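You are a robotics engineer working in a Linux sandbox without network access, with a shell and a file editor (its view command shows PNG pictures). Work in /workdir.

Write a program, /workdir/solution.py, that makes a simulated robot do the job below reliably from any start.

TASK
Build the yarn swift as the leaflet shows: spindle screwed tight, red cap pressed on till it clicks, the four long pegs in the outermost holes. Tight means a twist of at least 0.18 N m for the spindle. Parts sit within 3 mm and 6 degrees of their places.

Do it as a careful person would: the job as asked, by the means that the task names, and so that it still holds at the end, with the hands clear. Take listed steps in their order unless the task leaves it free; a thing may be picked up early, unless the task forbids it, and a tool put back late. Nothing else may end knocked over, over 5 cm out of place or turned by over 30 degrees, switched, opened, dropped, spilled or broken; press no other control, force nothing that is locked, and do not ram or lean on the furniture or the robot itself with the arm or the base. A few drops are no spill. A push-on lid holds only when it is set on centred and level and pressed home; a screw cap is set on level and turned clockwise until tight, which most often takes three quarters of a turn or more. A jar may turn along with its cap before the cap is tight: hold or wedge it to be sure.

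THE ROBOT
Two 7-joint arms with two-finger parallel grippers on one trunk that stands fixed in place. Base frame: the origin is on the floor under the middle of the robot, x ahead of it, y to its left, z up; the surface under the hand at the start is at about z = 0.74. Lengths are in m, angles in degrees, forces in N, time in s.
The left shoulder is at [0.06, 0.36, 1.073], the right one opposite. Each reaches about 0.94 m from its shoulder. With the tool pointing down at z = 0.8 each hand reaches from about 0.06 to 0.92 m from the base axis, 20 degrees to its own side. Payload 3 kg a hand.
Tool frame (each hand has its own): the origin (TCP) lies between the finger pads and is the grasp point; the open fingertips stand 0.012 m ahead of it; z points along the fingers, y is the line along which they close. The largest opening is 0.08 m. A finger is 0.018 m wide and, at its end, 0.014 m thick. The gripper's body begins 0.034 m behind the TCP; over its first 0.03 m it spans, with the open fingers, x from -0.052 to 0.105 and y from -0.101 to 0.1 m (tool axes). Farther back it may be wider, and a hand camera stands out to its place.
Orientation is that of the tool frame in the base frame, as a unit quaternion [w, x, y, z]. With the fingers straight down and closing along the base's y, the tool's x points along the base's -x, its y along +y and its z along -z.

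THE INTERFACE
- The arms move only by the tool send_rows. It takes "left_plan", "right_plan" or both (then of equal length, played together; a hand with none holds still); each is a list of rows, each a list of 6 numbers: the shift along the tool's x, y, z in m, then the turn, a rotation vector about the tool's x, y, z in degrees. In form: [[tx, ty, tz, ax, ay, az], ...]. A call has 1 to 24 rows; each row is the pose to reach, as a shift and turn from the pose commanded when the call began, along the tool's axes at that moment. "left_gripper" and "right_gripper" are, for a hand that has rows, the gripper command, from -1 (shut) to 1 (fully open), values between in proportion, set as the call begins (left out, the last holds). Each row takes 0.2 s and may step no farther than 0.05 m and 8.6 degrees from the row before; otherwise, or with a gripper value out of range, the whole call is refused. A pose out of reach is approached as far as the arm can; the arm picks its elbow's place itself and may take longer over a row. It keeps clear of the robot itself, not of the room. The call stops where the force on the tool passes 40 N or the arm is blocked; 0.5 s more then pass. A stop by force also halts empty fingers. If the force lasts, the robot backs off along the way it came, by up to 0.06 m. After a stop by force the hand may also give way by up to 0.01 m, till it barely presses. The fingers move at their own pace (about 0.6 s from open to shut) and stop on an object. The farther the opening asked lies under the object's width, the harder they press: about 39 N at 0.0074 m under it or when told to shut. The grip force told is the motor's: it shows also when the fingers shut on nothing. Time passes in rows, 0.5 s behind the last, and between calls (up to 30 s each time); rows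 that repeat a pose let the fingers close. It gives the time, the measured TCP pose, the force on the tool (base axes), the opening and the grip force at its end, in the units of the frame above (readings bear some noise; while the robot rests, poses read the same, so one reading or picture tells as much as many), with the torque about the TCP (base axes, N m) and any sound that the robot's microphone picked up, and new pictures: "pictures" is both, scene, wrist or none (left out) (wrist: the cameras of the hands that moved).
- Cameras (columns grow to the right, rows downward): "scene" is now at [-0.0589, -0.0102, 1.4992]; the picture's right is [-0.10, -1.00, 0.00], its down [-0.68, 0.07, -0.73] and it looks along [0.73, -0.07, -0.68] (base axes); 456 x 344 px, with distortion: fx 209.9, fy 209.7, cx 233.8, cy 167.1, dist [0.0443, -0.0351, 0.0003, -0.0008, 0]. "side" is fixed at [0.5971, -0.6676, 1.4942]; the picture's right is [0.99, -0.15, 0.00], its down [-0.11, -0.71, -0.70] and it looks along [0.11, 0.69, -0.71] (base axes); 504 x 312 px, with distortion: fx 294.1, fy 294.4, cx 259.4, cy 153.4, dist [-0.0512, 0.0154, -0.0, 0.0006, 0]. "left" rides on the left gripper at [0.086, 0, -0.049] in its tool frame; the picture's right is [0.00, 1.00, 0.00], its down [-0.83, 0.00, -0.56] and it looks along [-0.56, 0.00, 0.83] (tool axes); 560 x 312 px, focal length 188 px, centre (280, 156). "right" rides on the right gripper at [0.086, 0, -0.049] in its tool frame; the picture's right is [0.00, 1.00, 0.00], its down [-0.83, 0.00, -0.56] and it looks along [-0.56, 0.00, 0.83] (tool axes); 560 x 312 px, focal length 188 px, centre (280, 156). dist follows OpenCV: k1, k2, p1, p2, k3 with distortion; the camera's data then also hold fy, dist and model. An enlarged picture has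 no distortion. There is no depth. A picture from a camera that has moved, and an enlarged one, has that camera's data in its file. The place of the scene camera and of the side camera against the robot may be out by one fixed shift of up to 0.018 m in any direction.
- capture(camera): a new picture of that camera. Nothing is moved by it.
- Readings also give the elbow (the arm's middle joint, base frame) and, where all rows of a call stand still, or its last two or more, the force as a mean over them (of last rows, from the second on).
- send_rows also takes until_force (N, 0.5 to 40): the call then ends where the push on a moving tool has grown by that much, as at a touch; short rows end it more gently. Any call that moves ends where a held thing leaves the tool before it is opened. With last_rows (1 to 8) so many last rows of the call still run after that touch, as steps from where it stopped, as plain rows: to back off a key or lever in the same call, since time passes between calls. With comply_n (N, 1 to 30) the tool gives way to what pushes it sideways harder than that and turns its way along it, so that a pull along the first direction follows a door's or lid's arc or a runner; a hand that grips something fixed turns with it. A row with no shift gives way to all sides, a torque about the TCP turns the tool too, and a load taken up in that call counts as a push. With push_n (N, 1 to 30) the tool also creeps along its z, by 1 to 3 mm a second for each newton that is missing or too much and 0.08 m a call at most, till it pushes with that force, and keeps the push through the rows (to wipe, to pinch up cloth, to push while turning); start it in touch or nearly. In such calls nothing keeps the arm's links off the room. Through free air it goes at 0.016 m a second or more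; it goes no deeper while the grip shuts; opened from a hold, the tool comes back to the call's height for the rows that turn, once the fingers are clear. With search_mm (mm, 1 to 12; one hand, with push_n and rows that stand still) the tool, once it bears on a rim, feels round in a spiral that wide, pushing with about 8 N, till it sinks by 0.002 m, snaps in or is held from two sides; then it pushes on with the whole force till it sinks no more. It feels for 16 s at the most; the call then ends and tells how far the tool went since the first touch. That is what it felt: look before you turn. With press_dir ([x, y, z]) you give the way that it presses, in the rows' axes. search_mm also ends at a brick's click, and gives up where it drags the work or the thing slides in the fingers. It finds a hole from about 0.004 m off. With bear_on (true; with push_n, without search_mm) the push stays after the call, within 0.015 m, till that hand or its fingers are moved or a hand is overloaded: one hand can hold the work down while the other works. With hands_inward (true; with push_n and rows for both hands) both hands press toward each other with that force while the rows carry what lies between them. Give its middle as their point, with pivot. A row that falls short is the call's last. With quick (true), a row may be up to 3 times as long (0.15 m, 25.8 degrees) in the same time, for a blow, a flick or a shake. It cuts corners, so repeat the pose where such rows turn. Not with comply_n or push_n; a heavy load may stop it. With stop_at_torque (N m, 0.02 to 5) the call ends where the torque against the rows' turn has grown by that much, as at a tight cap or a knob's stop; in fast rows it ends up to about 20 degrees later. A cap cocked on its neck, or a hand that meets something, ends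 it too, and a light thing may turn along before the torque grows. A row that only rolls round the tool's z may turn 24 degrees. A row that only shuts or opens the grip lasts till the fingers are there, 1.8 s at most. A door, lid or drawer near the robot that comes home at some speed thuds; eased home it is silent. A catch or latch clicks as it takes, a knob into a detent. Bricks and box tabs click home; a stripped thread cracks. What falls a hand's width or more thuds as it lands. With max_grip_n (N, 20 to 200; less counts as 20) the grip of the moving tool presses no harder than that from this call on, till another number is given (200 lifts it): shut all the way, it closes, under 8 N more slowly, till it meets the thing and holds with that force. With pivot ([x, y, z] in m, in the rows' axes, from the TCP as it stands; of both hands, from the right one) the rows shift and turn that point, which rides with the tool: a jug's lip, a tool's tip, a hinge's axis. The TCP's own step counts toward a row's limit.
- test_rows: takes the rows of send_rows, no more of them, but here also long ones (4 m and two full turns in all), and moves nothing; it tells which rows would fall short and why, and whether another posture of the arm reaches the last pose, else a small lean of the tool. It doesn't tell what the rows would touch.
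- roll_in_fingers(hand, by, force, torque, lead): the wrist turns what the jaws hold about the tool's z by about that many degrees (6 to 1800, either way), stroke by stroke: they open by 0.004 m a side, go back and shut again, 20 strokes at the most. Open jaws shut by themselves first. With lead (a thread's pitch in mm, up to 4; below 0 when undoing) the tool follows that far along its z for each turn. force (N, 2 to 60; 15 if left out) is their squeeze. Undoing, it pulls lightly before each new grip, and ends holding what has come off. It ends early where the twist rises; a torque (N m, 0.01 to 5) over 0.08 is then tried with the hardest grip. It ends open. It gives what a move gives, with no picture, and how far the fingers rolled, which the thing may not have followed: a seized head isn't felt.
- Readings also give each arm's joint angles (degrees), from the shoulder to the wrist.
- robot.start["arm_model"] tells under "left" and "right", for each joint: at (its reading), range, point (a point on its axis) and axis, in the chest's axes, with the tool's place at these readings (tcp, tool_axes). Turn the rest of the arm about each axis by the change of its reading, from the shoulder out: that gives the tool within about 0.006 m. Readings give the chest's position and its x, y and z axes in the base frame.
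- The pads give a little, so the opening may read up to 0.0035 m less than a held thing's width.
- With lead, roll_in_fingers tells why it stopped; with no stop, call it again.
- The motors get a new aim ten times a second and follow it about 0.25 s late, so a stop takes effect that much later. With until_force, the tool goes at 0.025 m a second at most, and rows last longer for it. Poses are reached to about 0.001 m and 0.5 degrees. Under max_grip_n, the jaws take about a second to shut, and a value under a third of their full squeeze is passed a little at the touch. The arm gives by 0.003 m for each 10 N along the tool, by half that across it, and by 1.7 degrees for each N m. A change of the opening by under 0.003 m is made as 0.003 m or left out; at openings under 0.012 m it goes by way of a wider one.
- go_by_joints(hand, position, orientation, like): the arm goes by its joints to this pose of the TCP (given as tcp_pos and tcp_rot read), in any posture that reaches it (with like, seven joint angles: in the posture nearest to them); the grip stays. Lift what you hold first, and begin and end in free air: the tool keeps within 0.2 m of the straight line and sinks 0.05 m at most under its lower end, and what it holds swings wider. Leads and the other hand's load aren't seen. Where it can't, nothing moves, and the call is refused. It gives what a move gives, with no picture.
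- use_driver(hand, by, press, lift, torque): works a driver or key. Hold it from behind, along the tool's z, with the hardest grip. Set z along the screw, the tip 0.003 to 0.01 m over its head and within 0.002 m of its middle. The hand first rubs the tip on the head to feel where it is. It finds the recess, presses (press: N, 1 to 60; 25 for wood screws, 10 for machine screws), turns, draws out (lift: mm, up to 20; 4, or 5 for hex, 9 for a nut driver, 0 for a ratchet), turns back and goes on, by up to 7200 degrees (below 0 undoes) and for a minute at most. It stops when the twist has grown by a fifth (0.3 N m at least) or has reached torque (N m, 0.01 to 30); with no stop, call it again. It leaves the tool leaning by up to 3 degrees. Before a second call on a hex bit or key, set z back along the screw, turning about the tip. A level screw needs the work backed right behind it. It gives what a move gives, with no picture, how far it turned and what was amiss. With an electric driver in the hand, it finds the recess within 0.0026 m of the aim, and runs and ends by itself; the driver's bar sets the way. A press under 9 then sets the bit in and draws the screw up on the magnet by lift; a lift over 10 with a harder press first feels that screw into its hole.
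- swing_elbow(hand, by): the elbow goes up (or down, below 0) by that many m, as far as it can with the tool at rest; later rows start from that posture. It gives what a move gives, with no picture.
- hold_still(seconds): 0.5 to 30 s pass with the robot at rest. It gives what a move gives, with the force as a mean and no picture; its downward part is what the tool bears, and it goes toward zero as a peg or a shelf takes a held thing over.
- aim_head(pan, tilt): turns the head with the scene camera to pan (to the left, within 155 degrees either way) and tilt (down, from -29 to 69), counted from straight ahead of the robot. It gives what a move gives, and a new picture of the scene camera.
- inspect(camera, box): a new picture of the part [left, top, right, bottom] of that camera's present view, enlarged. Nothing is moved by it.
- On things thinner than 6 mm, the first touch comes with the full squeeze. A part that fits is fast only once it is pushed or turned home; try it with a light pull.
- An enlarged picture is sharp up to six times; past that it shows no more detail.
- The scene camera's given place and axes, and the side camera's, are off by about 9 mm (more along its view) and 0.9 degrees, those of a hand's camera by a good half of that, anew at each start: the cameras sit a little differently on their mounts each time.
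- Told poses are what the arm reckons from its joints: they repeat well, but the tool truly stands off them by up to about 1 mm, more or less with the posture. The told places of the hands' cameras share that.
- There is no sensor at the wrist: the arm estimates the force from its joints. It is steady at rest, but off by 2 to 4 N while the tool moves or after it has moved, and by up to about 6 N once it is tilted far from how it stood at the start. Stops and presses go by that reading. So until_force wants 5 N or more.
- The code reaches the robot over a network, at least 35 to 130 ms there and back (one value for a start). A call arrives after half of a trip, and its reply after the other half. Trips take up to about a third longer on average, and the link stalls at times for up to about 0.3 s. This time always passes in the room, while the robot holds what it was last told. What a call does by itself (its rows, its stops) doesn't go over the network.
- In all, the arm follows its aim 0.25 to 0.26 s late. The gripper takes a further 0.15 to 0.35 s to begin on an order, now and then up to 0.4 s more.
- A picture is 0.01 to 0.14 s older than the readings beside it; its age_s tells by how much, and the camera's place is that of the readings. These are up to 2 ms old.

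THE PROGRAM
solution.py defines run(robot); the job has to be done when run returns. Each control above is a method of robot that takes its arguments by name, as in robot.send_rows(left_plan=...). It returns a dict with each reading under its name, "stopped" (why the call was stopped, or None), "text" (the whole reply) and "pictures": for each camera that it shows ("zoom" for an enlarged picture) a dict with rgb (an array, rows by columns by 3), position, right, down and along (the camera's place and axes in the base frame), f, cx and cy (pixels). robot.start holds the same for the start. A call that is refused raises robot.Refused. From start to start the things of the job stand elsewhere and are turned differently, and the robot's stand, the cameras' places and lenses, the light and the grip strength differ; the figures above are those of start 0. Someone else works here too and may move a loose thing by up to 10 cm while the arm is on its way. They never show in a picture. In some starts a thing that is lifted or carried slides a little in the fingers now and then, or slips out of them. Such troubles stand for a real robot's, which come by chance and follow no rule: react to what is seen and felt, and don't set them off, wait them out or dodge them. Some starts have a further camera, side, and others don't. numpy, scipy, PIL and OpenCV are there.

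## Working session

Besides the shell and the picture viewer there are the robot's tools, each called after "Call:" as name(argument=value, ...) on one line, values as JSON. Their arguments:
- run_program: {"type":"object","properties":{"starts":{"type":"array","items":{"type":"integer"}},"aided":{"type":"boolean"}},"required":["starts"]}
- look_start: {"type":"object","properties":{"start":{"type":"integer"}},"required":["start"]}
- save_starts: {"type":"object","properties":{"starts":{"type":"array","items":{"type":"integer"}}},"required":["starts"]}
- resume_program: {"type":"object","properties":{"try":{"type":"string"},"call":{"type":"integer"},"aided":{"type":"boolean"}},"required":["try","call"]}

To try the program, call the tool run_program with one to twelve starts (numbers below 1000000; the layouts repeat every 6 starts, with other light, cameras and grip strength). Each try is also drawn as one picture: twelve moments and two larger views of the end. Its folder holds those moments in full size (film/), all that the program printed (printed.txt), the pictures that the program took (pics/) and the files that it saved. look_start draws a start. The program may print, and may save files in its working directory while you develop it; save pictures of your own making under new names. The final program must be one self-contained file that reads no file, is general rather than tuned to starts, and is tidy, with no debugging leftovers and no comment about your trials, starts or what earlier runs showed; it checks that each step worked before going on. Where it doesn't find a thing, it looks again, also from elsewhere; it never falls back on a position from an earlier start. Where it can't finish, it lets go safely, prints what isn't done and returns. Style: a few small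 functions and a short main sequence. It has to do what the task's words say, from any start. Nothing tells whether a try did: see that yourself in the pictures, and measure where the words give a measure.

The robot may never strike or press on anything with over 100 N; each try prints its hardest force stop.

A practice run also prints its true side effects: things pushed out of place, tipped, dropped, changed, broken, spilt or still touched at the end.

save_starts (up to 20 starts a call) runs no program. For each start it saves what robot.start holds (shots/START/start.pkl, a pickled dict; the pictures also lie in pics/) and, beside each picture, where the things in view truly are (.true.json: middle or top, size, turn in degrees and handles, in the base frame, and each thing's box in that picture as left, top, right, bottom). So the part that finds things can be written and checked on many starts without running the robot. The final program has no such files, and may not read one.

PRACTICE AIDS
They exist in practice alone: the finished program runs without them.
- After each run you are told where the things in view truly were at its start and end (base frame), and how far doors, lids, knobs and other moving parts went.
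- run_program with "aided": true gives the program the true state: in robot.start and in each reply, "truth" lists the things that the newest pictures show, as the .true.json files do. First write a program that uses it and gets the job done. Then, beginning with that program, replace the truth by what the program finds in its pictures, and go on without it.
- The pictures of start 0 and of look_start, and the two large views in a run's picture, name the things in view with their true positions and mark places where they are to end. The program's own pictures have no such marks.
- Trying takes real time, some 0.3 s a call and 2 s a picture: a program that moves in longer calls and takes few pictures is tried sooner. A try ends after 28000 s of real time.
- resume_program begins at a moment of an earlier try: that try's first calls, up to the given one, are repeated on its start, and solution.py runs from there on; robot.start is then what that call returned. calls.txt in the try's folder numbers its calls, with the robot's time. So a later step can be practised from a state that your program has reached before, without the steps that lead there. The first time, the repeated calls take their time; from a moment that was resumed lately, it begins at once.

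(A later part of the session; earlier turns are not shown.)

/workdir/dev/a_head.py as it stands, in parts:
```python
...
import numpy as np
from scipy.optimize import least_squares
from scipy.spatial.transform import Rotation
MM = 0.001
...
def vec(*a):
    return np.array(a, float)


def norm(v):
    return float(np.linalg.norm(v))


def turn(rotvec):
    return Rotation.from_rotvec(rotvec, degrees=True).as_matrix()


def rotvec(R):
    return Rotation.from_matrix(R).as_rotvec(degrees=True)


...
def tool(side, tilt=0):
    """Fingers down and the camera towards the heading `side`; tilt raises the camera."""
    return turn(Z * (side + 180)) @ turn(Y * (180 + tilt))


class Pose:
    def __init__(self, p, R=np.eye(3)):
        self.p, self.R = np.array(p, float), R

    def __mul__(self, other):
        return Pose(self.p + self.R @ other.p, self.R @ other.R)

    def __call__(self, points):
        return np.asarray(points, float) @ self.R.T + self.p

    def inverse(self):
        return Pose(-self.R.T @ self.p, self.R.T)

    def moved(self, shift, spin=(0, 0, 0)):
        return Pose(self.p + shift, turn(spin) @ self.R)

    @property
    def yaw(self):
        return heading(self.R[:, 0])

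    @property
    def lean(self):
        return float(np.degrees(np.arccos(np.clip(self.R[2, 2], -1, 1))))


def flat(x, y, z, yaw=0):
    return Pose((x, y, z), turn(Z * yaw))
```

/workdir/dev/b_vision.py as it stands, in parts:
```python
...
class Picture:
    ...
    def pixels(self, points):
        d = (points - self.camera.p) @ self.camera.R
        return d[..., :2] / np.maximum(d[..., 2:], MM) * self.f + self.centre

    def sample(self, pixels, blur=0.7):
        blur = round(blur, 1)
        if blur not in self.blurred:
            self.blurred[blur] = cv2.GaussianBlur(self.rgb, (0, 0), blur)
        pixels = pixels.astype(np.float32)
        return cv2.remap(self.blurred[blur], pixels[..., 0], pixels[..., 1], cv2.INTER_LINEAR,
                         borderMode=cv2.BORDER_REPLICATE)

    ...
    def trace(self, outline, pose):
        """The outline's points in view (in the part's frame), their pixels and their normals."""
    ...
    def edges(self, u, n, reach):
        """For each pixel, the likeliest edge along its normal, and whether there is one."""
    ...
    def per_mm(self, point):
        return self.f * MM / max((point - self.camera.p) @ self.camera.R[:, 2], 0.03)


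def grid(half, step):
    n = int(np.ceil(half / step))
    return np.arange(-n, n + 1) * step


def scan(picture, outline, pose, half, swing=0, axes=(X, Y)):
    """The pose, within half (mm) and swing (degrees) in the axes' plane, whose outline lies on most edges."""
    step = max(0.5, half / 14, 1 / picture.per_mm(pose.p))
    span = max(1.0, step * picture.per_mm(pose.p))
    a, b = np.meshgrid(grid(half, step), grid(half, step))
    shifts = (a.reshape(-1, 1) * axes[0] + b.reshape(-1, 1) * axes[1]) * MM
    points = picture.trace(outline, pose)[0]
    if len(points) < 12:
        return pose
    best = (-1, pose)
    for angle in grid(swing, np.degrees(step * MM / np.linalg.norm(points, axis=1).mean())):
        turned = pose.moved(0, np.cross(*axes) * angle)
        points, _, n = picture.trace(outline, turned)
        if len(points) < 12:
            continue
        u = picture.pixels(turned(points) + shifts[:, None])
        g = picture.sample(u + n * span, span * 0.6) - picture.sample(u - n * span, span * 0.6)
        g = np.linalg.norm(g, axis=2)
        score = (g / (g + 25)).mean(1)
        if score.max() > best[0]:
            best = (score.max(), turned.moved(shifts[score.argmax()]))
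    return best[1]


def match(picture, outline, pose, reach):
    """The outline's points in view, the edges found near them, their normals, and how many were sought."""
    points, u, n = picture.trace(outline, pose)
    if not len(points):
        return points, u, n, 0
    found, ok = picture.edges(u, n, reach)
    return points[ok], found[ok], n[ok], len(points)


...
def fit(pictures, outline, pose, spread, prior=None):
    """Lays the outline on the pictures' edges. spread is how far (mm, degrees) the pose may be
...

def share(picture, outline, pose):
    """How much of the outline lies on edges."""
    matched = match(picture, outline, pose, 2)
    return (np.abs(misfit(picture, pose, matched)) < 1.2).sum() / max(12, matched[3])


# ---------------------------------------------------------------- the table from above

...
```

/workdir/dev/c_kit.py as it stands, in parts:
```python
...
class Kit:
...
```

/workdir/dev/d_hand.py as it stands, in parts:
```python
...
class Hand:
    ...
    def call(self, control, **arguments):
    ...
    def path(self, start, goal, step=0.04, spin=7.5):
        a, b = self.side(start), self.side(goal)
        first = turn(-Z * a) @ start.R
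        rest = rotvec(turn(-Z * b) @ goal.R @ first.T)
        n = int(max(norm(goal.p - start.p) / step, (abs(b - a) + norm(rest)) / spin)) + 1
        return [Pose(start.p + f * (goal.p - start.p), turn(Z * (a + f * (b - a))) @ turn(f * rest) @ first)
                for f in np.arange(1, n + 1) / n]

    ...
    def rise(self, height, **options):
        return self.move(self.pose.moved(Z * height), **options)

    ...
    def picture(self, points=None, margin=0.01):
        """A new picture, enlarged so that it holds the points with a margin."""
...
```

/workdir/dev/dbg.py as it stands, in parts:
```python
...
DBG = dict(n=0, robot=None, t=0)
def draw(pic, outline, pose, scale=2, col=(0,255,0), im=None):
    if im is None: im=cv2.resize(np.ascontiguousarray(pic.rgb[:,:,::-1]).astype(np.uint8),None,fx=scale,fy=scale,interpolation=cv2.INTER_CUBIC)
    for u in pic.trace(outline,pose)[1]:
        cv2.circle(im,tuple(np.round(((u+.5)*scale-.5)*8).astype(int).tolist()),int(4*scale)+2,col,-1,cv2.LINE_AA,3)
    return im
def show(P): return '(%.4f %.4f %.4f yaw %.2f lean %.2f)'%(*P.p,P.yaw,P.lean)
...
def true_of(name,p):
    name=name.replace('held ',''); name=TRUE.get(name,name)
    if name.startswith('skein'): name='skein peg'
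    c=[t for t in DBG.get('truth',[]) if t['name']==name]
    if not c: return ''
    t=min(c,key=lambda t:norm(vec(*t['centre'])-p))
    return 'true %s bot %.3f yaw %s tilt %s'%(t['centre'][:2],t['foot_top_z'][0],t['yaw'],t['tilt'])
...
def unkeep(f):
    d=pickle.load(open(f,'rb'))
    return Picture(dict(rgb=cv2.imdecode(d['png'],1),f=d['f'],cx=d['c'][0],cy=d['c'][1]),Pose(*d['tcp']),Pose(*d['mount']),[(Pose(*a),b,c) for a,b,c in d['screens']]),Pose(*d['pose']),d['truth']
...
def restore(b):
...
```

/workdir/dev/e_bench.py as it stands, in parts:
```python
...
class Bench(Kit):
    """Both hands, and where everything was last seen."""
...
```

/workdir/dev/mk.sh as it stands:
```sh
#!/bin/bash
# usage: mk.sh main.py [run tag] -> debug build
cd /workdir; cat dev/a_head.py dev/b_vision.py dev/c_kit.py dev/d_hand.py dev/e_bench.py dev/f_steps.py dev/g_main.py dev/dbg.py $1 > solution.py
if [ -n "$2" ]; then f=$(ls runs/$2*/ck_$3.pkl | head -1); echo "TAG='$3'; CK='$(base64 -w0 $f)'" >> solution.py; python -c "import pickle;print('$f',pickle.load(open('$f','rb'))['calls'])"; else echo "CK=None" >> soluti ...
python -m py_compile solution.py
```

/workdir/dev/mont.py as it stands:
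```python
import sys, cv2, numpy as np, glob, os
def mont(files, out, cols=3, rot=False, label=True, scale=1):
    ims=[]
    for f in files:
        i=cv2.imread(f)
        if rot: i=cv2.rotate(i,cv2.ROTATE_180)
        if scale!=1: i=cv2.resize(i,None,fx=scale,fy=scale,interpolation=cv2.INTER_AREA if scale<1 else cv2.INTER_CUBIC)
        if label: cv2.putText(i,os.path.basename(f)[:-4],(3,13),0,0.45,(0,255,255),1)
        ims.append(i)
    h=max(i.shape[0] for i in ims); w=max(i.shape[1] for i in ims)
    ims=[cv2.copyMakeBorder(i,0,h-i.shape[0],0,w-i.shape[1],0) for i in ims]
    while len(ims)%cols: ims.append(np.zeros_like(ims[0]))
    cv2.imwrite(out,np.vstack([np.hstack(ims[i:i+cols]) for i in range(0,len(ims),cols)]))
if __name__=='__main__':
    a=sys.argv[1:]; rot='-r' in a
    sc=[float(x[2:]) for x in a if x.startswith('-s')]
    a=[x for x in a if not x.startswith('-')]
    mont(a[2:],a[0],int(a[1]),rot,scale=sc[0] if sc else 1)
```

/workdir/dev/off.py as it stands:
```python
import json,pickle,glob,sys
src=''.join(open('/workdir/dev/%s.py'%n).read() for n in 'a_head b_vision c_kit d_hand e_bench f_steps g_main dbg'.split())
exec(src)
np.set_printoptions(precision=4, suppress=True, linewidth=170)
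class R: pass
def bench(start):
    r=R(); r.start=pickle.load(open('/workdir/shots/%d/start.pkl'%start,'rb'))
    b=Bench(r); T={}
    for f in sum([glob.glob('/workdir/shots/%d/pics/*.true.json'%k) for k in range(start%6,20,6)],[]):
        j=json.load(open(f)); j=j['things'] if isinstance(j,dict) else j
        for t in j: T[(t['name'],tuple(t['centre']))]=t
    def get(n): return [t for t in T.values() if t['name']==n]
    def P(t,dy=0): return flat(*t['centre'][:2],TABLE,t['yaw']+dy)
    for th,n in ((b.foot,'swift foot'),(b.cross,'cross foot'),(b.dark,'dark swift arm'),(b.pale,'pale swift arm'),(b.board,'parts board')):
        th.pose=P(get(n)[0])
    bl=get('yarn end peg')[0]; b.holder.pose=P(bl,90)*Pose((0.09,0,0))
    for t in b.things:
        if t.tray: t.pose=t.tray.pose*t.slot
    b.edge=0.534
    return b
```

View /workdir/pics/a.png

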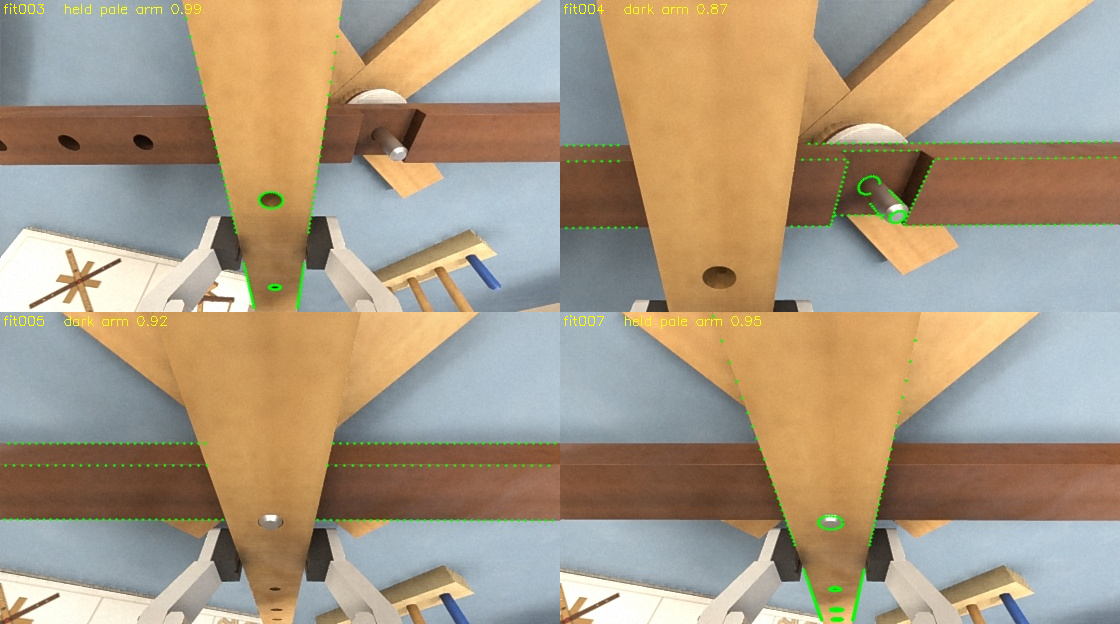

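```bash
cd /workdir; grep -E "fit|spindle|park" runs/044_start7/printed.txt | sed -n 7,14p | cut -c1-170; grep -E "fit" runs/044_start10/printed.txt | tail -8 | cut -c1-170; python dev/mont.py pics/a.png 2 runs/044_start7/fit0{09,10}.jpg runs/044_start10/fit0{26,27}.jpg; cat dev/t_reach.py dev/kin.py; grep -rl "test_rows" runs/*/calls.txt | head
```

```text
  fit 7 pale arm q=1.00 (0.5713 -0.0495 0.7406 yaw 91.58 lean 0.16) true [0.571, -0.049] bot 0.740 yaw -89.0 tilt 0
  fit 8 held pale arm q=0.99 (0.5710 -0.0493 0.7403 yaw 91.80 lean 0.63) true [0.571, -0.049] bot 0.740 yaw -89.0 tilt 0
  fit 9 held pale arm q=0.67 (0.5721 -0.4356 0.7411 yaw 90.28 lean 0.30) true [0.572, -0.407] bot 0.740 yaw -90.0 tilt 0
  fit 10 held pale arm q=0.52 (0.5720 -0.4177 0.7426 yaw 90.02 lean 1.80) true [0.572, -0.407] bot 0.740 yaw -90.0 tilt 0
park: the pale arm is not seen in the fingers
  fit 11 held pale arm q=0.64 (0.5737 -0.4346 0.7419 yaw 90.29 lean 1.37) true [0.574, -0.408] bot 0.740 yaw -90.0 tilt 1
  fit 12 held pale arm q=0.65 (0.5735 -0.4217 0.7419 yaw 90.29 lean 1.88) true [0.574, -0.408] bot 0.740 yaw -90.0 tilt 1
park: the pale arm is not seen in the fingers
  fit 24 spindle q=0.81 (0.7746 -0.2799 0.7455 yaw -95.00 lean 0.14) true [0.775, -0.279] bot 0.746 yaw -96.0 tilt 0
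  fit 25 held spindle q=0.82 (0.7743 -0.2801 0.7459 yaw -95.00 lean 0.46) true [0.775, -0.279] bot 0.746 yaw -96.0 tilt 0
  fit 26 held spindle q=0.37 (0.6557 -0.0213 0.7746 yaw -99.81 lean 0.27) true [0.657, -0.021] bot 0.760 yaw -98.0 tilt 0
  fit 27 held spindle q=0.42 (0.6393 -0.0230 0.7540 yaw -99.13 lean 16.27) true [0.657, -0.021] bot 0.760 yaw -98.0 tilt 0
  fit 28 held spindle q=0.32 (0.6541 -0.0213 0.7740 yaw -99.84 lean 0.71) true [0.656, -0.021] bot 0.760 yaw -98.0 tilt 1
  fit 29 held spindle q=0.41 (0.6385 -0.0222 0.7556 yaw -99.06 lean 17.27) true [0.656, -0.021] bot 0.760 yaw -98.0 tilt 1
  fit 30 held spindle q=0.39 (0.6538 -0.0207 0.7742 yaw -100.40 lean 0.33) true [0.656, -0.02] bot 0.760 yaw -99.0 tilt 0
  fit 31 held spindle q=0.46 (0.6395 -0.0220 0.7575 yaw -99.66 lean 16.51) true [0.656, -0.02] bot 0.760 yaw -99.0 tilt 0
import sys,pickle,time; sys.path.insert(0,'dev')
for f in ('a_head','b_vision','c_kit','d_hand','e_bench','f_steps'): exec(open(f'dev/{f}.py').read())
class R: start={}
hands=[Hand(R,'right'),Hand(R,'left')]
def stretch(h,pose):
    arm=(pose((0,0,-0.207))-h.shoulder)@pose.R; return np.hypot(arm[2],norm(arm[:2])-0.088)
for s in range(6):
    T=pickle.load(open(f'runs/014_start{s}/log.pkl','rb'))['T']
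    for n in ('swift foot','cross foot'):
        t=T[n][0]; P=flat(*t['centre'][:2],TABLE,t['yaw']); out=[]
        for h in hands:
            for off in (38,60,80,100,-38,-60,-80,-100):
                for tilt in (-10,0,10,20,30,40):
                    for g in bar_grips((off,),(tilt,)):
                        p=P*g; rel=h.side(p)-h.mid_side(p)
                        if abs(rel)<156: out.append((round(stretch(h,p),3),h.name[0],off,tilt,round(rel)))
        out.sort(); print(s,n,t['centre'][:2],t['yaw'],out[:3],'| first ok',[o for o in out if o[0]<.708][-1:])
import pickle, numpy as np
s=pickle.load(open('shots/0/start.pkl','rb'))
for side in ('left','right'):
    m=s['arm_model'][side]; P=np.array(m['point']); A=np.array(m['axis'])
    print(side, np.linalg.norm(P[3]-P[0]), np.linalg.norm(P[4]-P[3]), np.array(m['tcp'])-P[5])
```

View /workdir/pics/a.png

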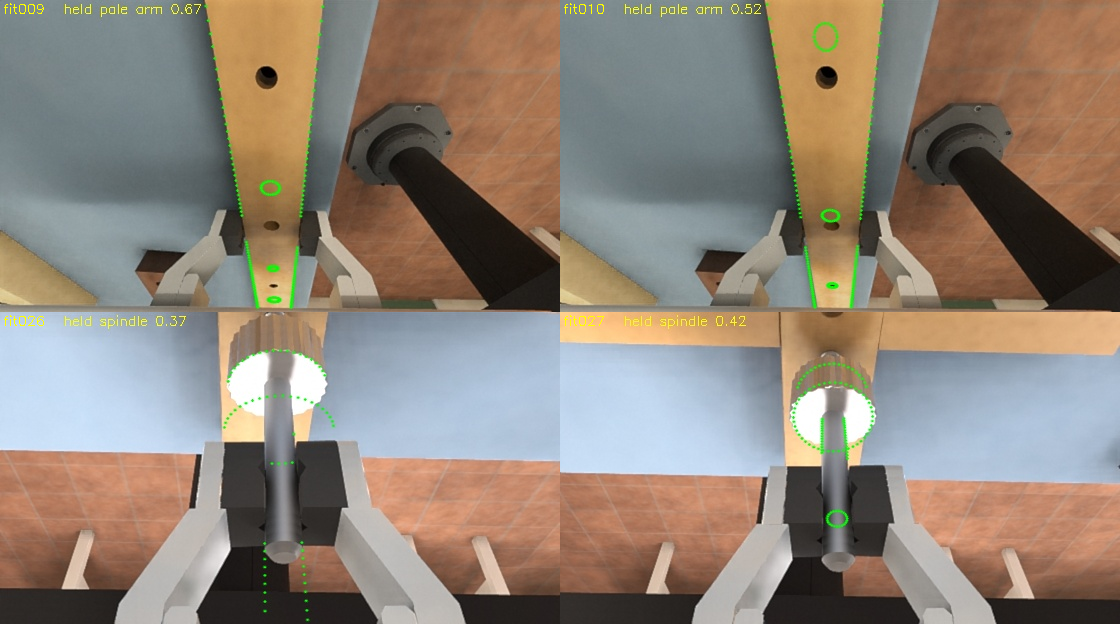

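```bash
cd /workdir; cp -r dev dev_bak_0615; python - <<'EOF'
import re
p='dev/b_vision.py'; s=open(p).read()
a=s.index('def scan('); b=s.index('def match(')
s=s[:a]+'''def scan(picture, outline, pose, half, swing=0, axes=(X, Y), pivot=None, count=1):
    """The poses, within half (mm) and swing (degrees) in the axes' plane, whose outlines lie on most edges."""
    points = picture.trace(outline, pose)[0]
    if len(points) < 12:
        return [pose]
    pivot = pose.p if pivot is None else pivot
    step = max(0.5, half / 14, 1 / picture.per_mm(pose.p))
    span = max(1.0, step * picture.per_mm(pose.p))
    shifts = np.dstack(np.meshgrid(grid(half, step), grid(half, step))) @ np.array(axes) * MM
    angles = grid(swing, np.degrees(step * MM / np.linalg.norm(pose(points) - pivot, axis=1).mean()))
    poses = [pose.swung(np.cross(*axes) * angle, pivot) for angle in angles]
    scores = np.zeros((len(poses), *shifts.shape[:2]))
    for score, swung in zip(scores, poses):
        points, _, n = picture.trace(outline, swung)
        if len(points) >= 12:
            u = picture.pixels(swung(points) + shifts.reshape(-1, 1, 3))
            g = picture.sample(u + n * span, span * 0.6) - picture.sample(u - n * span, span * 0.6)
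            g = np.linalg.norm(g, axis=2)
            score.flat = (g / (g + 25)).mean(1)
    peaks = sorted(zip(*np.nonzero(scores == maximum_filter(scores, 3))), key=lambda peak: -scores[peak])
    return [poses[k].moved(shifts[i, j]) for k, i, j in peaks[:count]]


'''+s[b:]
a=s.index('def share('); b=s.index('# ---------------------------------------------------------------- the table from above')
s=s[:a]+'''def best_fit(picture, outline, guesses, spread, prior=None):
    return max((fit([picture], outline, guess, vec(*spread), prior) for guess in guesses), key=lambda found: found[1])


'''+s[b:]
open(p,'w').write(s)
p='dev/a_head.py'; s=open(p).read()
s=s.replace('from scipy.optimize','from scipy.ndimage import maximum_filter\nfrom scipy.optimize')
s=s.replace('''    @property
    def yaw''','''    def swung(self, spin, pivot):
        return Pose(pivot + turn(spin) @ (self.p - pivot), turn(spin) @ self.R)

    @property
    def yaw''')
open(p,'w').write(s)
EOF
cat > dev/t_held.py <<'EOF'
exec(open('dev/off.py').read())
import time
K=Kit()
for f,part in (('044_start7/fit010',K.pale),('044_start7/fit012',K.pale),('044_start7/fit009',K.pale),('044_start10/fit026',K.spindle),('044_start10/fit027',K.spindle),('044_start10/fit029',K.spindle)):
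    pic,pose,truth=unkeep('runs/%s.pkl'%f); DBG['truth']=truth
    pose=unkeep('runs/%s.pkl'%('044_start7/fit009' if part is K.pale else '044_start10/fit026'))[1]
    t=time.time()
    G=scan(pic,part.outline,pose,36,24,pic.tcp.R.T[[0,2]],pic.tcp.p,8); t1=time.time()-t
    R_=[fit([pic],part.outline,g,vec(3,3,3,3,3,3)) for g in G]
    p,q=max(R_,key=lambda r:r[1])
    print(f,['%.2f'%r[1] for r in R_],show(p),true_of(part.name,p.p),'%.1f %.1f'%(t1,time.time()-t))
EOF
python dev/t_held.py; for d in runs/04*; do echo -n "$d $(ls $d/fit*.pkl 2>/dev/null | wc -l); "; done; cat runs/044_start{8,9,11}/printed.txt | grep "fit .* held" | awk '{n=$4" "$5; for(i=1;i<=NF;i++) if($i~/^q=/) q[n]=q[n]" "substr($i,3)} END{for(k in q) print k,q[k]}' | sed 's/q=[0-9.]* //' | sort
```

```text
044_start7/fit010 ['0.98', '0.53', '0.98', '0.46', '0.52', '0.51', '0.75', '1.00'] (0.5725 -0.4043 0.7748 yaw 91.07 lean 16.53) true [0.572, -0.407] bot 0.740 yaw -90.0 tilt 0 0.4 0.7
044_start7/fit012 ['0.67', '0.72', '0.97', '0.48', '1.00', '0.33', '0.67', '0.98'] (0.5721 -0.4193 0.7798 yaw 90.20 lean 17.11) true [0.574, -0.408] bot 0.740 yaw -90.0 tilt 1 0.3 0.7
044_start7/fit009 ['0.99', '0.52', '0.99', '0.47', '0.54', '0.74', '0.53', '0.99'] (0.5727 -0.4043 0.7748 yaw 93.94 lean 16.51) true [0.572, -0.407] bot 0.740 yaw -90.0 tilt 0 0.5 0.8
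044_start10/fit026 ['0.39', '0.42', '0.20', '0.35', '0.17', '0.39', '0.29', '0.10'] (0.6483 -0.0210 0.7525 yaw -97.95 lean 27.97) true [0.657, -0.021] bot 0.760 yaw -98.0 tilt 0 0.1 0.4
044_start10/fit027 ['0.42', '0.36', '0.40', '0.26', '0.30', '0.17', '0.19', '0.18'] (0.6294 -0.0237 0.7572 yaw -97.94 lean 27.76) true [0.657, -0.021] bot 0.760 yaw -98.0 tilt 0 0.1 0.4
044_start10/fit029 ['0.37', '0.34', '0.39', '0.39', '0.25', '0.40', '0.24', '0.18'] (0.6450 -0.0231 0.7581 yaw -99.97 lean 12.82) true [0.656, -0.021] bot 0.760 yaw -98.0 tilt 1 0.1 0.3
runs/040_start2 4; runs/041_start2 4; runs/042_start2 1; runs/043_start2 1; runs/044_start10 6; runs/044_start11 4; runs/044_start6 1; runs/044_start7 6; runs/044_start8 3; runs/044_start9 4; runs/045_start6 3; bearing washer  0.94 0.90 0.87 0.92 0.96 0.92
cross foot  0.98 1.00 0.99 0.96 0.32 0.97 1.00 0.98
dark arm  0.99 0.99 0.99 0.98 1.00 1.00 1.00 0.99 0.99 0.99 1.00 0.98
pale arm  1.00 1.00 1.00 0.99 0.99 1.00 1.00 1.00 1.00 0.99 0.99 1.00
red cap  1.00 1.00 0.98 0.95 1.00 1.00
skein peg  0.83 0.94 0.86 0.78 0.90 0.92 0.95 0.74 0.82 0.88 0.72 0.82 0.85 0.93 0.93 0.95 0.95 0.79 0.90 0.88 0.93 0.91 0.74 0.89 0.88 0.78
spacer ring  0.84 0.84 0.75 0.82 0.79 0.91
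spindle  0.72
spindle  0.79
spindle  0.83
spindle  0.85
spindle  0.87
spindle  0.89
swift foot  0.95 0.91 0.96 0.94 0.99 0.97
top washer  0.88 0.87 0.95 0.87 0.94 0.88
yarn end  0.76 0.87 0.83 0.86 0.78 0.92
```

```bash
cd /workdir; cat > dev/t_held.py <<'EOF'
exec(open('dev/off.py').read())
import time
K=Kit(); ims=[]
for f,part in (('044_start7/fit010',K.pale),('044_start10/fit027',K.spindle)):
    pic,pose,truth=unkeep('runs/%s.pkl'%f); DBG['truth']=truth
    pose=unkeep('runs/%s.pkl'%('044_start7/fit009' if part is K.pale else '044_start10/fit026'))[1]
    G=scan(pic,part.outline,pose,36,24,pic.tcp.R.T[[0,2]],pic.tcp.p,8)
    R_=[fit([pic],part.outline,g,vec(3,3,3,3,3,3)) for g in G]
    for p,q in R_: print('%.2f'%q,show(p),len(pic.trace(part.outline,p)[0]))
    p,q=max(R_,key=lambda r:r[1]); ims.append(draw(pic,part.outline,p,1))
    tp=flat(0.572,-0.407,0.74,90) if part is K.pale else flat(0.657,-0.021,0.760,0)
    p,q=fit([pic],part.outline,scan(pic,part.outline,tp,2)[0],vec(3,3,3,3,3,3)); print('true',q,show(p),len(pic.trace(part.outline,p)[0])); ims.append(draw(pic,part.outline,p,1))
cv2.imwrite('pics/a.png',np.vstack([np.hstack(ims[:2]),np.hstack(ims[2:])]))
EOF
python dev/t_held.py
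```

```text
0.98 (0.5720 -0.4076 0.7410 yaw 90.28 lean 0.33) 201
0.53 (0.5725 -0.4031 0.7383 yaw 90.61 lean 2.63) 198
0.98 (0.5720 -0.4076 0.7410 yaw 90.28 lean 0.31) 201
0.46 (0.5711 -0.4032 0.7368 yaw 91.03 lean 4.55) 299
0.52 (0.5727 -0.4068 0.7428 yaw 88.84 lean 8.67) 173
0.51 (0.5726 -0.4091 0.7378 yaw 90.94 lean 6.68) 297
0.75 (0.5719 -0.4140 0.7412 yaw 90.28 lean 0.21) 211
1.00 (0.5725 -0.4043 0.7748 yaw 91.07 lean 16.53) 378
true 0.9800995024875622 (0.5720 -0.4076 0.7410 yaw 90.28 lean 0.26) 201
0.42 (0.6294 -0.0237 0.7572 yaw -97.94 lean 27.76) 115
0.36 (0.6406 -0.0218 0.7377 yaw -99.68 lean 5.79) 108
0.40 (0.6489 -0.0211 0.7530 yaw -97.85 lean 28.50) 125
0.26 (0.6640 -0.0212 0.7744 yaw -98.56 lean 30.23) 67
0.30 (0.6463 -0.0232 0.7585 yaw -99.86 lean 11.92) 116
0.17 (0.6680 -0.0211 0.7778 yaw -98.27 lean 29.18) 46
0.19 (0.6563 -0.0224 0.7710 yaw -98.90 lean 28.66) 68
0.18 (0.6474 -0.0232 0.7649 yaw -98.63 lean 29.96) 91
true 0.8392857142857143 (0.6568 -0.0215 0.7595 yaw -0.00 lean 0.70) 112
```

View /workdir/pics/a.png

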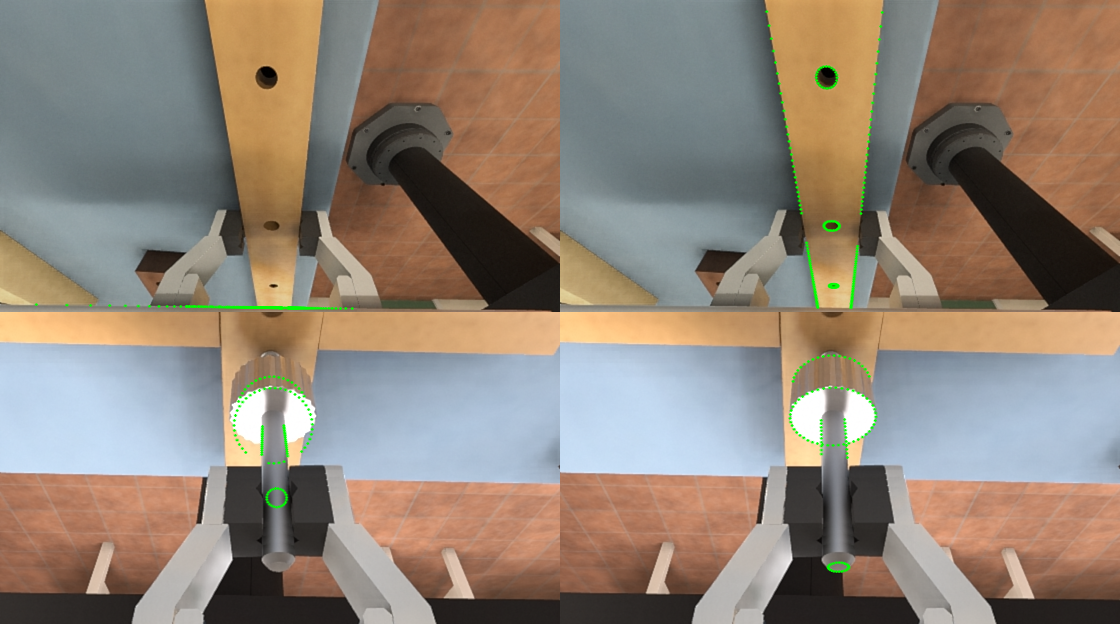

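```bash
cd /workdir; sed -n '/CHECKPOINT blue/,$p' runs/044_start11/printed.txt | cut -c1-520 | head; sed -n '/CHECKPOINT blue/,$p' runs/044_start9/printed.txt | cut -c1-520 | head -7
cat > dev/m4.py <<'EOF'
def rows(hand,*goals):
    poses=[hand.pose]
    for g in goals: poses+=hand.path(poses[-1],g,0.3,60)
    return [np.r_[s.p,rotvec(s.R)].tolist() for s in (hand.pose.inverse()*p for p in poses[1:])]
def run(robot):
    b=bench=Bench(robot); restore(b)
    R,L=b.hands
    print(L.pose.p,L.reading['left_joint angles'])
    r=robot.test_rows(left_plan=rows(L,Pose((0.58,-0.07,0.81),tool(40,0)))); print(r.keys(),r['text'])
    for side in (-90,0,-45,-135,45):
        r=robot.test_rows(left_plan=rows(L,Pose((0.75,0.2,0.9),tool(side+180,-20)),Pose((0.75,0.2,0.76),tool(side+180,-20)),Pose((0.68,0.19,0.89),tool(side,70)))); print(side,r['text'][:400])
    print(' '*1300+'.')
EOF
dev/mk.sh dev/m4.py 044_start11 blue
```

```text
CHECKPOINT blue 747
  fit 111 dark arm q=1.00 (0.6815 -0.0217 0.7911 yaw 1.04 lean 0.21) true [0.681, -0.021] bot 0.791 yaw -179.0 tilt 0
   #756 t=1195 l p=[ 0.5909 -0.064   0.8083] F=[-1.  -1.9  0.4] T=[0.05, -0.26, -0.06] op=0.0298 {'until_force': 12} ['left hand out of reach, approached as far as the arm can: row 8 (row 8: joint 1, 2 at its end (1 is at the shoulder); short by 0.006 m and 3.0 degrees)']
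  fit 112 dark arm q=0.97 (0.6817 -0.0222 0.7915 yaw 24.66 lean 0.07) true [0.68, -0.022] bot 0.791 yaw -155.0 tilt 0
CHECKPOINT finish 759
FAILED finish the left hand was stopped on its way: out of reach
                                                                                                                                                                                                                                                                                                                                                                                                                                                                                                                                        
CHECKPOINT blue 717
  fit 107 dark arm q=0.97 (0.6555 -0.0173 0.7901 yaw 0.94 lean 0.13) true [0.656, -0.016] bot 0.791 yaw -179.0 tilt 0
   #728 t=1158 l p=[ 0.5718 -0.0731  0.8161] F=[ 0.  -0.2  0. ] T=[0.1, 0.0, -0.1] op=0.0416 {} ['left hand out of reach, approached as far as the arm can: row 1 (row 1: joint 1, 2 at its end (1 is at the shoulder); short by 0.009 m and 0.0 degrees)']
  fit 108 dark arm q=0.99 (0.6542 -0.0156 0.7907 yaw 34.56 lean 0.16) true [0.654, -0.015] bot 0.791 yaw -145.0 tilt 0
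CHECKPOINT finish 729
FAILED finish the left hand was stopped on its way: out of reach
                                                                                                                                                                                                                                                                                                                                                                                                                                                                                                                                        
runs/044_start11/ck_blue.pkl 747
```

Call:
resume_program(try="044_start6", call=10, aided=true)

```text
start 6: the program ran to its end; ended at 20 s after 6 calls; force stops 0; side effects: none; picture: runs/046_start6/film.png
truly, at the start (base frame, m): swift foot middle [0.806, -0.067, 0.75], turned -117.0 degrees; cross foot middle [0.804, 0.177, 0.75], turned 2.0 degrees; spacer ring middle [0.867, -0.288, 0.777], turned -92.0 degrees; bearing washer middle [0.865, -0.353, 0.774], turned -92.0 degrees; top washer middle [0.864, -0.408, 0.774], turned -92.0 degrees; dark swift arm middle [0.678, -0.097, 0.748], turned -90.0 degrees; pale swift arm middle [0.594, -0.103, 0.748], turned -88.0 degrees; skein peg middle [0.757, 0.283, 0.798], turned -87.0 degrees; skein peg middle [0.802, 0.285, 0.798], turned -87.0 degrees; skein peg middle [0.847, 0.287, 0.798], turned -87.0 degrees; skein peg middle [0.892, 0.289, 0.798], turned -87.0 degrees; yarn end peg middle [0.712, 0.281, 0.773], turned -87.0 degrees; spindle middle [0.796, -0.301, 0.786], turned -92.0 degrees; spindle cap middle [0.794, -0.381, 0.776], turned -92.0 degrees; peg holder middle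 [0.802, 0.285, 0.75], turned -87.0 degrees
truly, at the end (base frame, m): swift foot middle [0.806, -0.067, 0.75], turned -117.0 degrees; cross foot middle [0.804, 0.177, 0.75], turned 2.0 degrees; spacer ring middle [0.867, -0.288, 0.777], turned -92.0 degrees; bearing washer middle [0.865, -0.353, 0.774], turned -92.0 degrees; top washer middle [0.864, -0.408, 0.774], turned -92.0 degrees; dark swift arm middle [0.678, -0.097, 0.748], turned -90.0 degrees; pale swift arm middle [0.594, -0.103, 0.748], turned -88.0 degrees; skein peg middle [0.757, 0.283, 0.798], turned -87.0 degrees; skein peg middle [0.802, 0.285, 0.798], turned -87.0 degrees; skein peg middle [0.847, 0.287, 0.798], turned -87.0 degrees; skein peg middle [0.892, 0.289, 0.798], turned -87.0 degrees; yarn end peg middle [0.712, 0.281, 0.773], turned -87.0 degrees; spindle middle [0.796, -0.301, 0.786], turned -92.0 degrees; spindle cap middle [0.794, -0.381, 0.776], turned -92.0 degrees; peg holder middle [0.802, 0.285, 0.75], turned -87.0 degrees; parts board middle [0.83, -0.342, 0.758], turned -92.0 degrees
[0.5702 0.2199 1.0402] [11.9, -9.5, -1.2, 146.2, -51.1, 8.9, -120.9]
dict_keys(['stopped', 'text', 'every row is in reach', 'truth', 'pictures']) every row is in reach
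-90 left hand would fall short: row 7, 8, 9 (row 7: joint 2, 7 at its end (1 is at the shoulder); short by 0.007 m and 94.0 degrees; another posture of the arm reaches the last pose)
0 left hand would fall short: row 4, 5, 6 (row 4: joint 7 at its end (1 is at the shoulder); short by 0.016 m and 87.0 degrees; another posture of the arm reaches the last pose)
-45 every row is in reach
-135 left hand would fall short: row 7, 8 (row 7: joint 2, 7 at its end (1 is at the shoulder); short by 0.009 m and 105.0 degrees; another posture of the arm reaches the last pose)
45 left hand would fall short: row 4, 5, 6, 7, 8 (row 4: joint 7 at its end (1 is at the shoulder); short by 0.014 m and 93.0 degrees; another posture of the arm reaches the last pose)
                                                                                                                                                                                                                                                                                                                                                                                                                                                                                                                                                                                                                                                                                                                                                                                                                                                                                                                                                                                                                                                                                                                                                                                                                                                                                                                                                    .
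```

```bash
cd /workdir; cat > dev/m4.py <<'EOF'
def run(robot):
    b=bench=Bench(robot); restore(b)
    R,L=b.hands
    print(L.pose.p,L.side(L.pose),L.reading['left_joint angles'],L.reading['left_elbow'],R.pose.p,L.reading['right_joint angles'])
    m=robot.start.get('arm_model'); print(m and m['left'])
    r=L.rise(0.075); print(L.pose.p,L.reading['left_joint angles'],r['stopped'])
    r=L.call('swing_elbow',hand='left',by=0.1); print(L.pose.p,L.reading['left_joint angles'],L.reading['left_elbow'],r['stopped'],r['text'][-300:])
    r=L.rise(0.075); print(L.pose.p,L.reading['left_joint angles'],r['stopped'])
    print(' '*1300+'.')
EOF
dev/mk.sh dev/m4.py 044_start9 blue
```

```text
runs/044_start9/ck_blue.pkl 717
```

Call:
resume_program(try="044_start9", call=727, aided=true)

```text
start 9: the program ran to its end; ended at 1158 s after 3 calls; force stops 0; side effects: swift arm dark is still touched; picture: runs/047_start9/film.png
truly, at the start (base frame, m): swift foot middle [0.815, 0.003, 0.75], turned -55.0 degrees; cross foot middle [0.802, 0.193, 0.75], turned 9.0 degrees; spacer ring middle [0.862, -0.242, 0.777], turned -100.0 degrees; bearing washer middle [0.851, -0.306, 0.774], turned -100.0 degrees; top washer middle [0.841, -0.36, 0.774], turned -100.0 degrees; dark swift arm middle [0.681, -0.11, 0.748], turned -89.0 degrees; pale swift arm middle [0.621, -0.006, 0.748], turned -90.0 degrees; skein peg middle [0.642, 0.313, 0.798], turned -100.0 degrees; skein peg middle [0.686, 0.305, 0.798], turned -100.0 degrees; skein peg middle [0.73, 0.297, 0.798], turned -100.0 degrees; skein peg middle [0.775, 0.289, 0.798], turned -100.0 degrees; yarn end peg middle [0.597, 0.321, 0.773], turned -100.0 degrees; spindle middle [0.79, -0.245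, 0.786], turned -100.0 degrees; spindle cap middle [0.777, -0.324, 0.776], turned -100.0 degrees; peg holder middle [0.686, 0.305, 0.75], turned -100.0 degrees
truly, at the end (base frame, m): swift foot middle [0.631, -0.033, 0.796], turned -99.0 degrees; cross foot middle [0.631, -0.033, 0.796], turned -13.0 degrees; spacer ring middle [0.641, -0.027, 0.825], turned -89.0 degrees; bearing washer middle [0.643, -0.025, 0.831], turned -7.0 degrees; top washer middle [0.65, -0.02, 0.851], turned 170.0 degrees; dark swift arm middle [0.646, -0.022, 0.841], turned -146.0 degrees; pale swift arm middle [0.646, -0.022, 0.841], turned -56.0 degrees; skein peg middle [0.82, 0.097, 0.798], turned -68.0 degrees; skein peg middle [0.78, -0.186, 0.886], turned -158.0 degrees; skein peg middle [0.503, -0.119, 0.969], turned 113.0 degrees; skein peg middle [0.543, 0.163, 0.882], turned 32.0 degrees; yarn end peg middle [0.611, 0.045, 0.86], turned 17.0 degrees; spindle middle [0.641, -0.026, 0.825], turned -109.0 degrees; spindle cap middle [0.654, -0.017, 0.865], turned -96.0 degrees; parts board middle [0.818, -0.291, 0.758], turned -100.0 degrees; peg holder middle [0.686, 0.305, 0.75], turned -100.0 degrees
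0.1919, 0.0275]], 'axis': [[0.0, 0.0, -1.0], [0.2424, 0.9702, 0.0], [0.0486, -0.0122, -0.9987], [0.3348, 0.9423, 0.0048], [-0.7201, 0.2526, 0.6462], [0.3306, 0.9438, -0.0005], [0.0, 0.0006, 1.0]], 'slides': [False, False, False, False, False, False, False], 'tcp': [0.532, 0.1919, -0.0725], 'tool_axes': [[-1.0, 0.0007, 0.0], [0.0007, 1.0, -0.0006], [0.0, -0.0006, -1.0]]}
   #718 t=1156 l p=[ 0.5718 -0.0729  0.8161] F=[-0.5  0.4 -6.6] T=[-0.2, 0.39, -0.14] op=0.0298 {} ['left hand out of reach, approached as far as the arm can: row 1 (row 1: joint 1, 2 at its end (1 is at the shoulder); short by 0.028 m and 0.0 degrees)']
[ 0.5718 -0.0729  0.8161] [163.5, -98.1, -89.7, 93.0, -97.5, 90.1, -69.1] out of reach
[ 0.572  -0.073   0.8166] [163.6, -97.0, -90.5, 93.0, -96.7, 89.4, -69.0] [0.3841, 0.369, 1.0341] None 0.03, 0.14]
right_opening: 0.0
right_gripper_force: 34.6
right_joint angles: [-46.7, -5.1, 29.9, 138.1, 3.0, 46.4, -154.1]
right_elbow: [0.119, -0.3631, 1.394]
chest position: [0.0002, 0.0001, 1.0731]
chest axes: [[1.0, 0.0, -0.0001], [0.0, 1.0, 0.0], [0.0001, 0.0, 1.0]]
head pan, tilt: [-7.7, 37.6]
[ 0.5716 -0.0729  0.8906] [163.5, -85.2, -90.9, 93.5, -84.9, 88.3, -68.7] None
                                                                                                                                                                                                                                                                                                                                                                                                                                                                                                                                                                                                                                                                                                                                                                                                                                                                                                                                                                                                                                                                                                                                                                                                                                                  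                                                                                                  .
```

```bash
cd /workdir; cut -c1-1500 runs/047_start9/printed.txt | head; python -c "
import pickle;s=pickle.load(open('shots/0/start.pkl','rb'));print(s['arm_model']['left'])"
```

```text
[ 0.5723 -0.072   0.8071] 34.80413631054 [163.6, -98.7, -90.2, 92.7, -98.3, 90.0, -68.9] [0.3828, 0.3692, 1.025] [ 0.5196 -0.499   0.9818] [-46.7, -5.1, 29.9, 138.1, 3.0, 46.4, -154.1]
{'at': [14.03, -2.87, 5.54, 133.12, 0.4, 49.73, 19.26], 'range': [[-164.0, 164.0], [-99.0, 99.0], [-164.0, 164.0], [6.0, 174.0], [-164.0, 164.0], [-33.0, 179.0], [-209.0, 119.0]], 'point': [[0.06, 0.36, 0.0], [0.06, 0.36, 0.0], [0.0446, 0.3638, 0.3156], [0.1223, 0.3362, 0.3197], [0.4489, 0.2211, 0.1345], [0.4489, 0.2211, 0.1345], [0.532, 0.1919, 0.0275]], 'axis': [[0.0, 0.0, -1.0], [0.2424, 0.9702, 0.0], [0.0486, -0.0122, -0.9987], [0.3348, 0.9423, 0.0048], [-0.7201, 0.2526, 0.6462], [0.3306, 0.9438, -0.0005], [0.0, 0.0006, 1.0]], 'slides': [False, False, False, False, False, False, False], 'tcp': [0.532, 0.1919, -0.0725], 'tool_axes': [[-1.0, 0.0007, 0.0], [0.0007, 1.0, -0.0006], [0.0, -0.0006, -1.0]]}
   #718 t=1156 l p=[ 0.5718 -0.0729  0.8161] F=[-0.5  0.4 -6.6] T=[-0.2, 0.39, -0.14] op=0.0298 {} ['left hand out of reach, approached as far as the arm can: row 1 (row 1: joint 1, 2 at its end (1 is at the shoulder); short by 0.028 m and 0.0 degrees)']
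[ 0.5718 -0.0729  0.8161] [163.5, -98.1, -89.7, 93.0, -97.5, 90.1, -69.1] out of reach
[ 0.572  -0.073   0.8166] [163.6, -97.0, -90.5, 93.0, -96.7, 89.4, -69.0] [0.3841, 0.369, 1.0341] None 0.03, 0.14]
right_opening: 0.0
right_gripper_force: 34.6
right_joint angles: [-46.7, -5.1, 29.9, 138.1, 3.0, 46.4, -154.1]
right_elbow: [0.119, -0.3631, 1.394]
chest position: [0.0002, 0.0001, 1.0731]
{'at': [17.87, 7.79, 4.01, 120.46, -0.69, 51.78, 22.3], 'range': [[-164.0, 164.0], [-99.0, 99.0], [-164.0, 164.0], [6.0, 174.0], [-164.0, 164.0], [-33.0, 179.0], [-209.0, 119.0]], 'point': [[0.06, 0.36, 0.0], [0.06, 0.36, 0.0], [0.1008, 0.3469, 0.3131], [0.1766, 0.3163, 0.3019], [0.5034, 0.1836, 0.1292], [0.5034, 0.1836, 0.1292], [0.5848, 0.1502, 0.0221]], 'axis': [[0.0, 0.0, -1.0], [0.3069, 0.9518, 0.0], [-0.129, 0.0416, -0.9908], [0.3721, 0.9282, -0.0095], [-0.727, 0.2978, 0.6187], [0.379, 0.9254, 0.0], [0.0, 0.0, 1.0]], 'slides': [False, False, False, False, False, False, False], 'tcp': [0.5848, 0.1502, -0.0779], 'tool_axes': [[-1.0, -0.0005, 0.0], [-0.0005, 1.0, 0.0], [0.0, 0.0, -1.0]]}
```

```bash
cd /workdir; grep -n "scan(\|best_fit\|share(" dev/[a-g]_*.py; ls runs | tail -3
```

```text
dev/b_vision.py:169:def scan(picture, outline, pose, half, swing=0, axes=(X, Y), pivot=None, count=1):
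dev/b_vision.py:226:def best_fit(picture, outline, guesses, spread, prior=None):
dev/d_hand.py:172:            guesses = [scan(picture, outline, tcp.moved(ray * d * MM), half, 0, axes) for d in grid(half - 2, 4)]
dev/e_bench.py:139:        fits = [(*fit([picture], t.outline, scan(picture, t.outline, place, 14, 6), spread), t) for t in things]
dev/e_bench.py:160:        guess = scan(picture, outline, thing.pose, half, 0 if thing.is_round else swing or half / 3)
dev/e_bench.py:229:            guess = scan(picture, part.outline, part.pose, half, swing, axes)
045_start6
046_start6
047_start9
```

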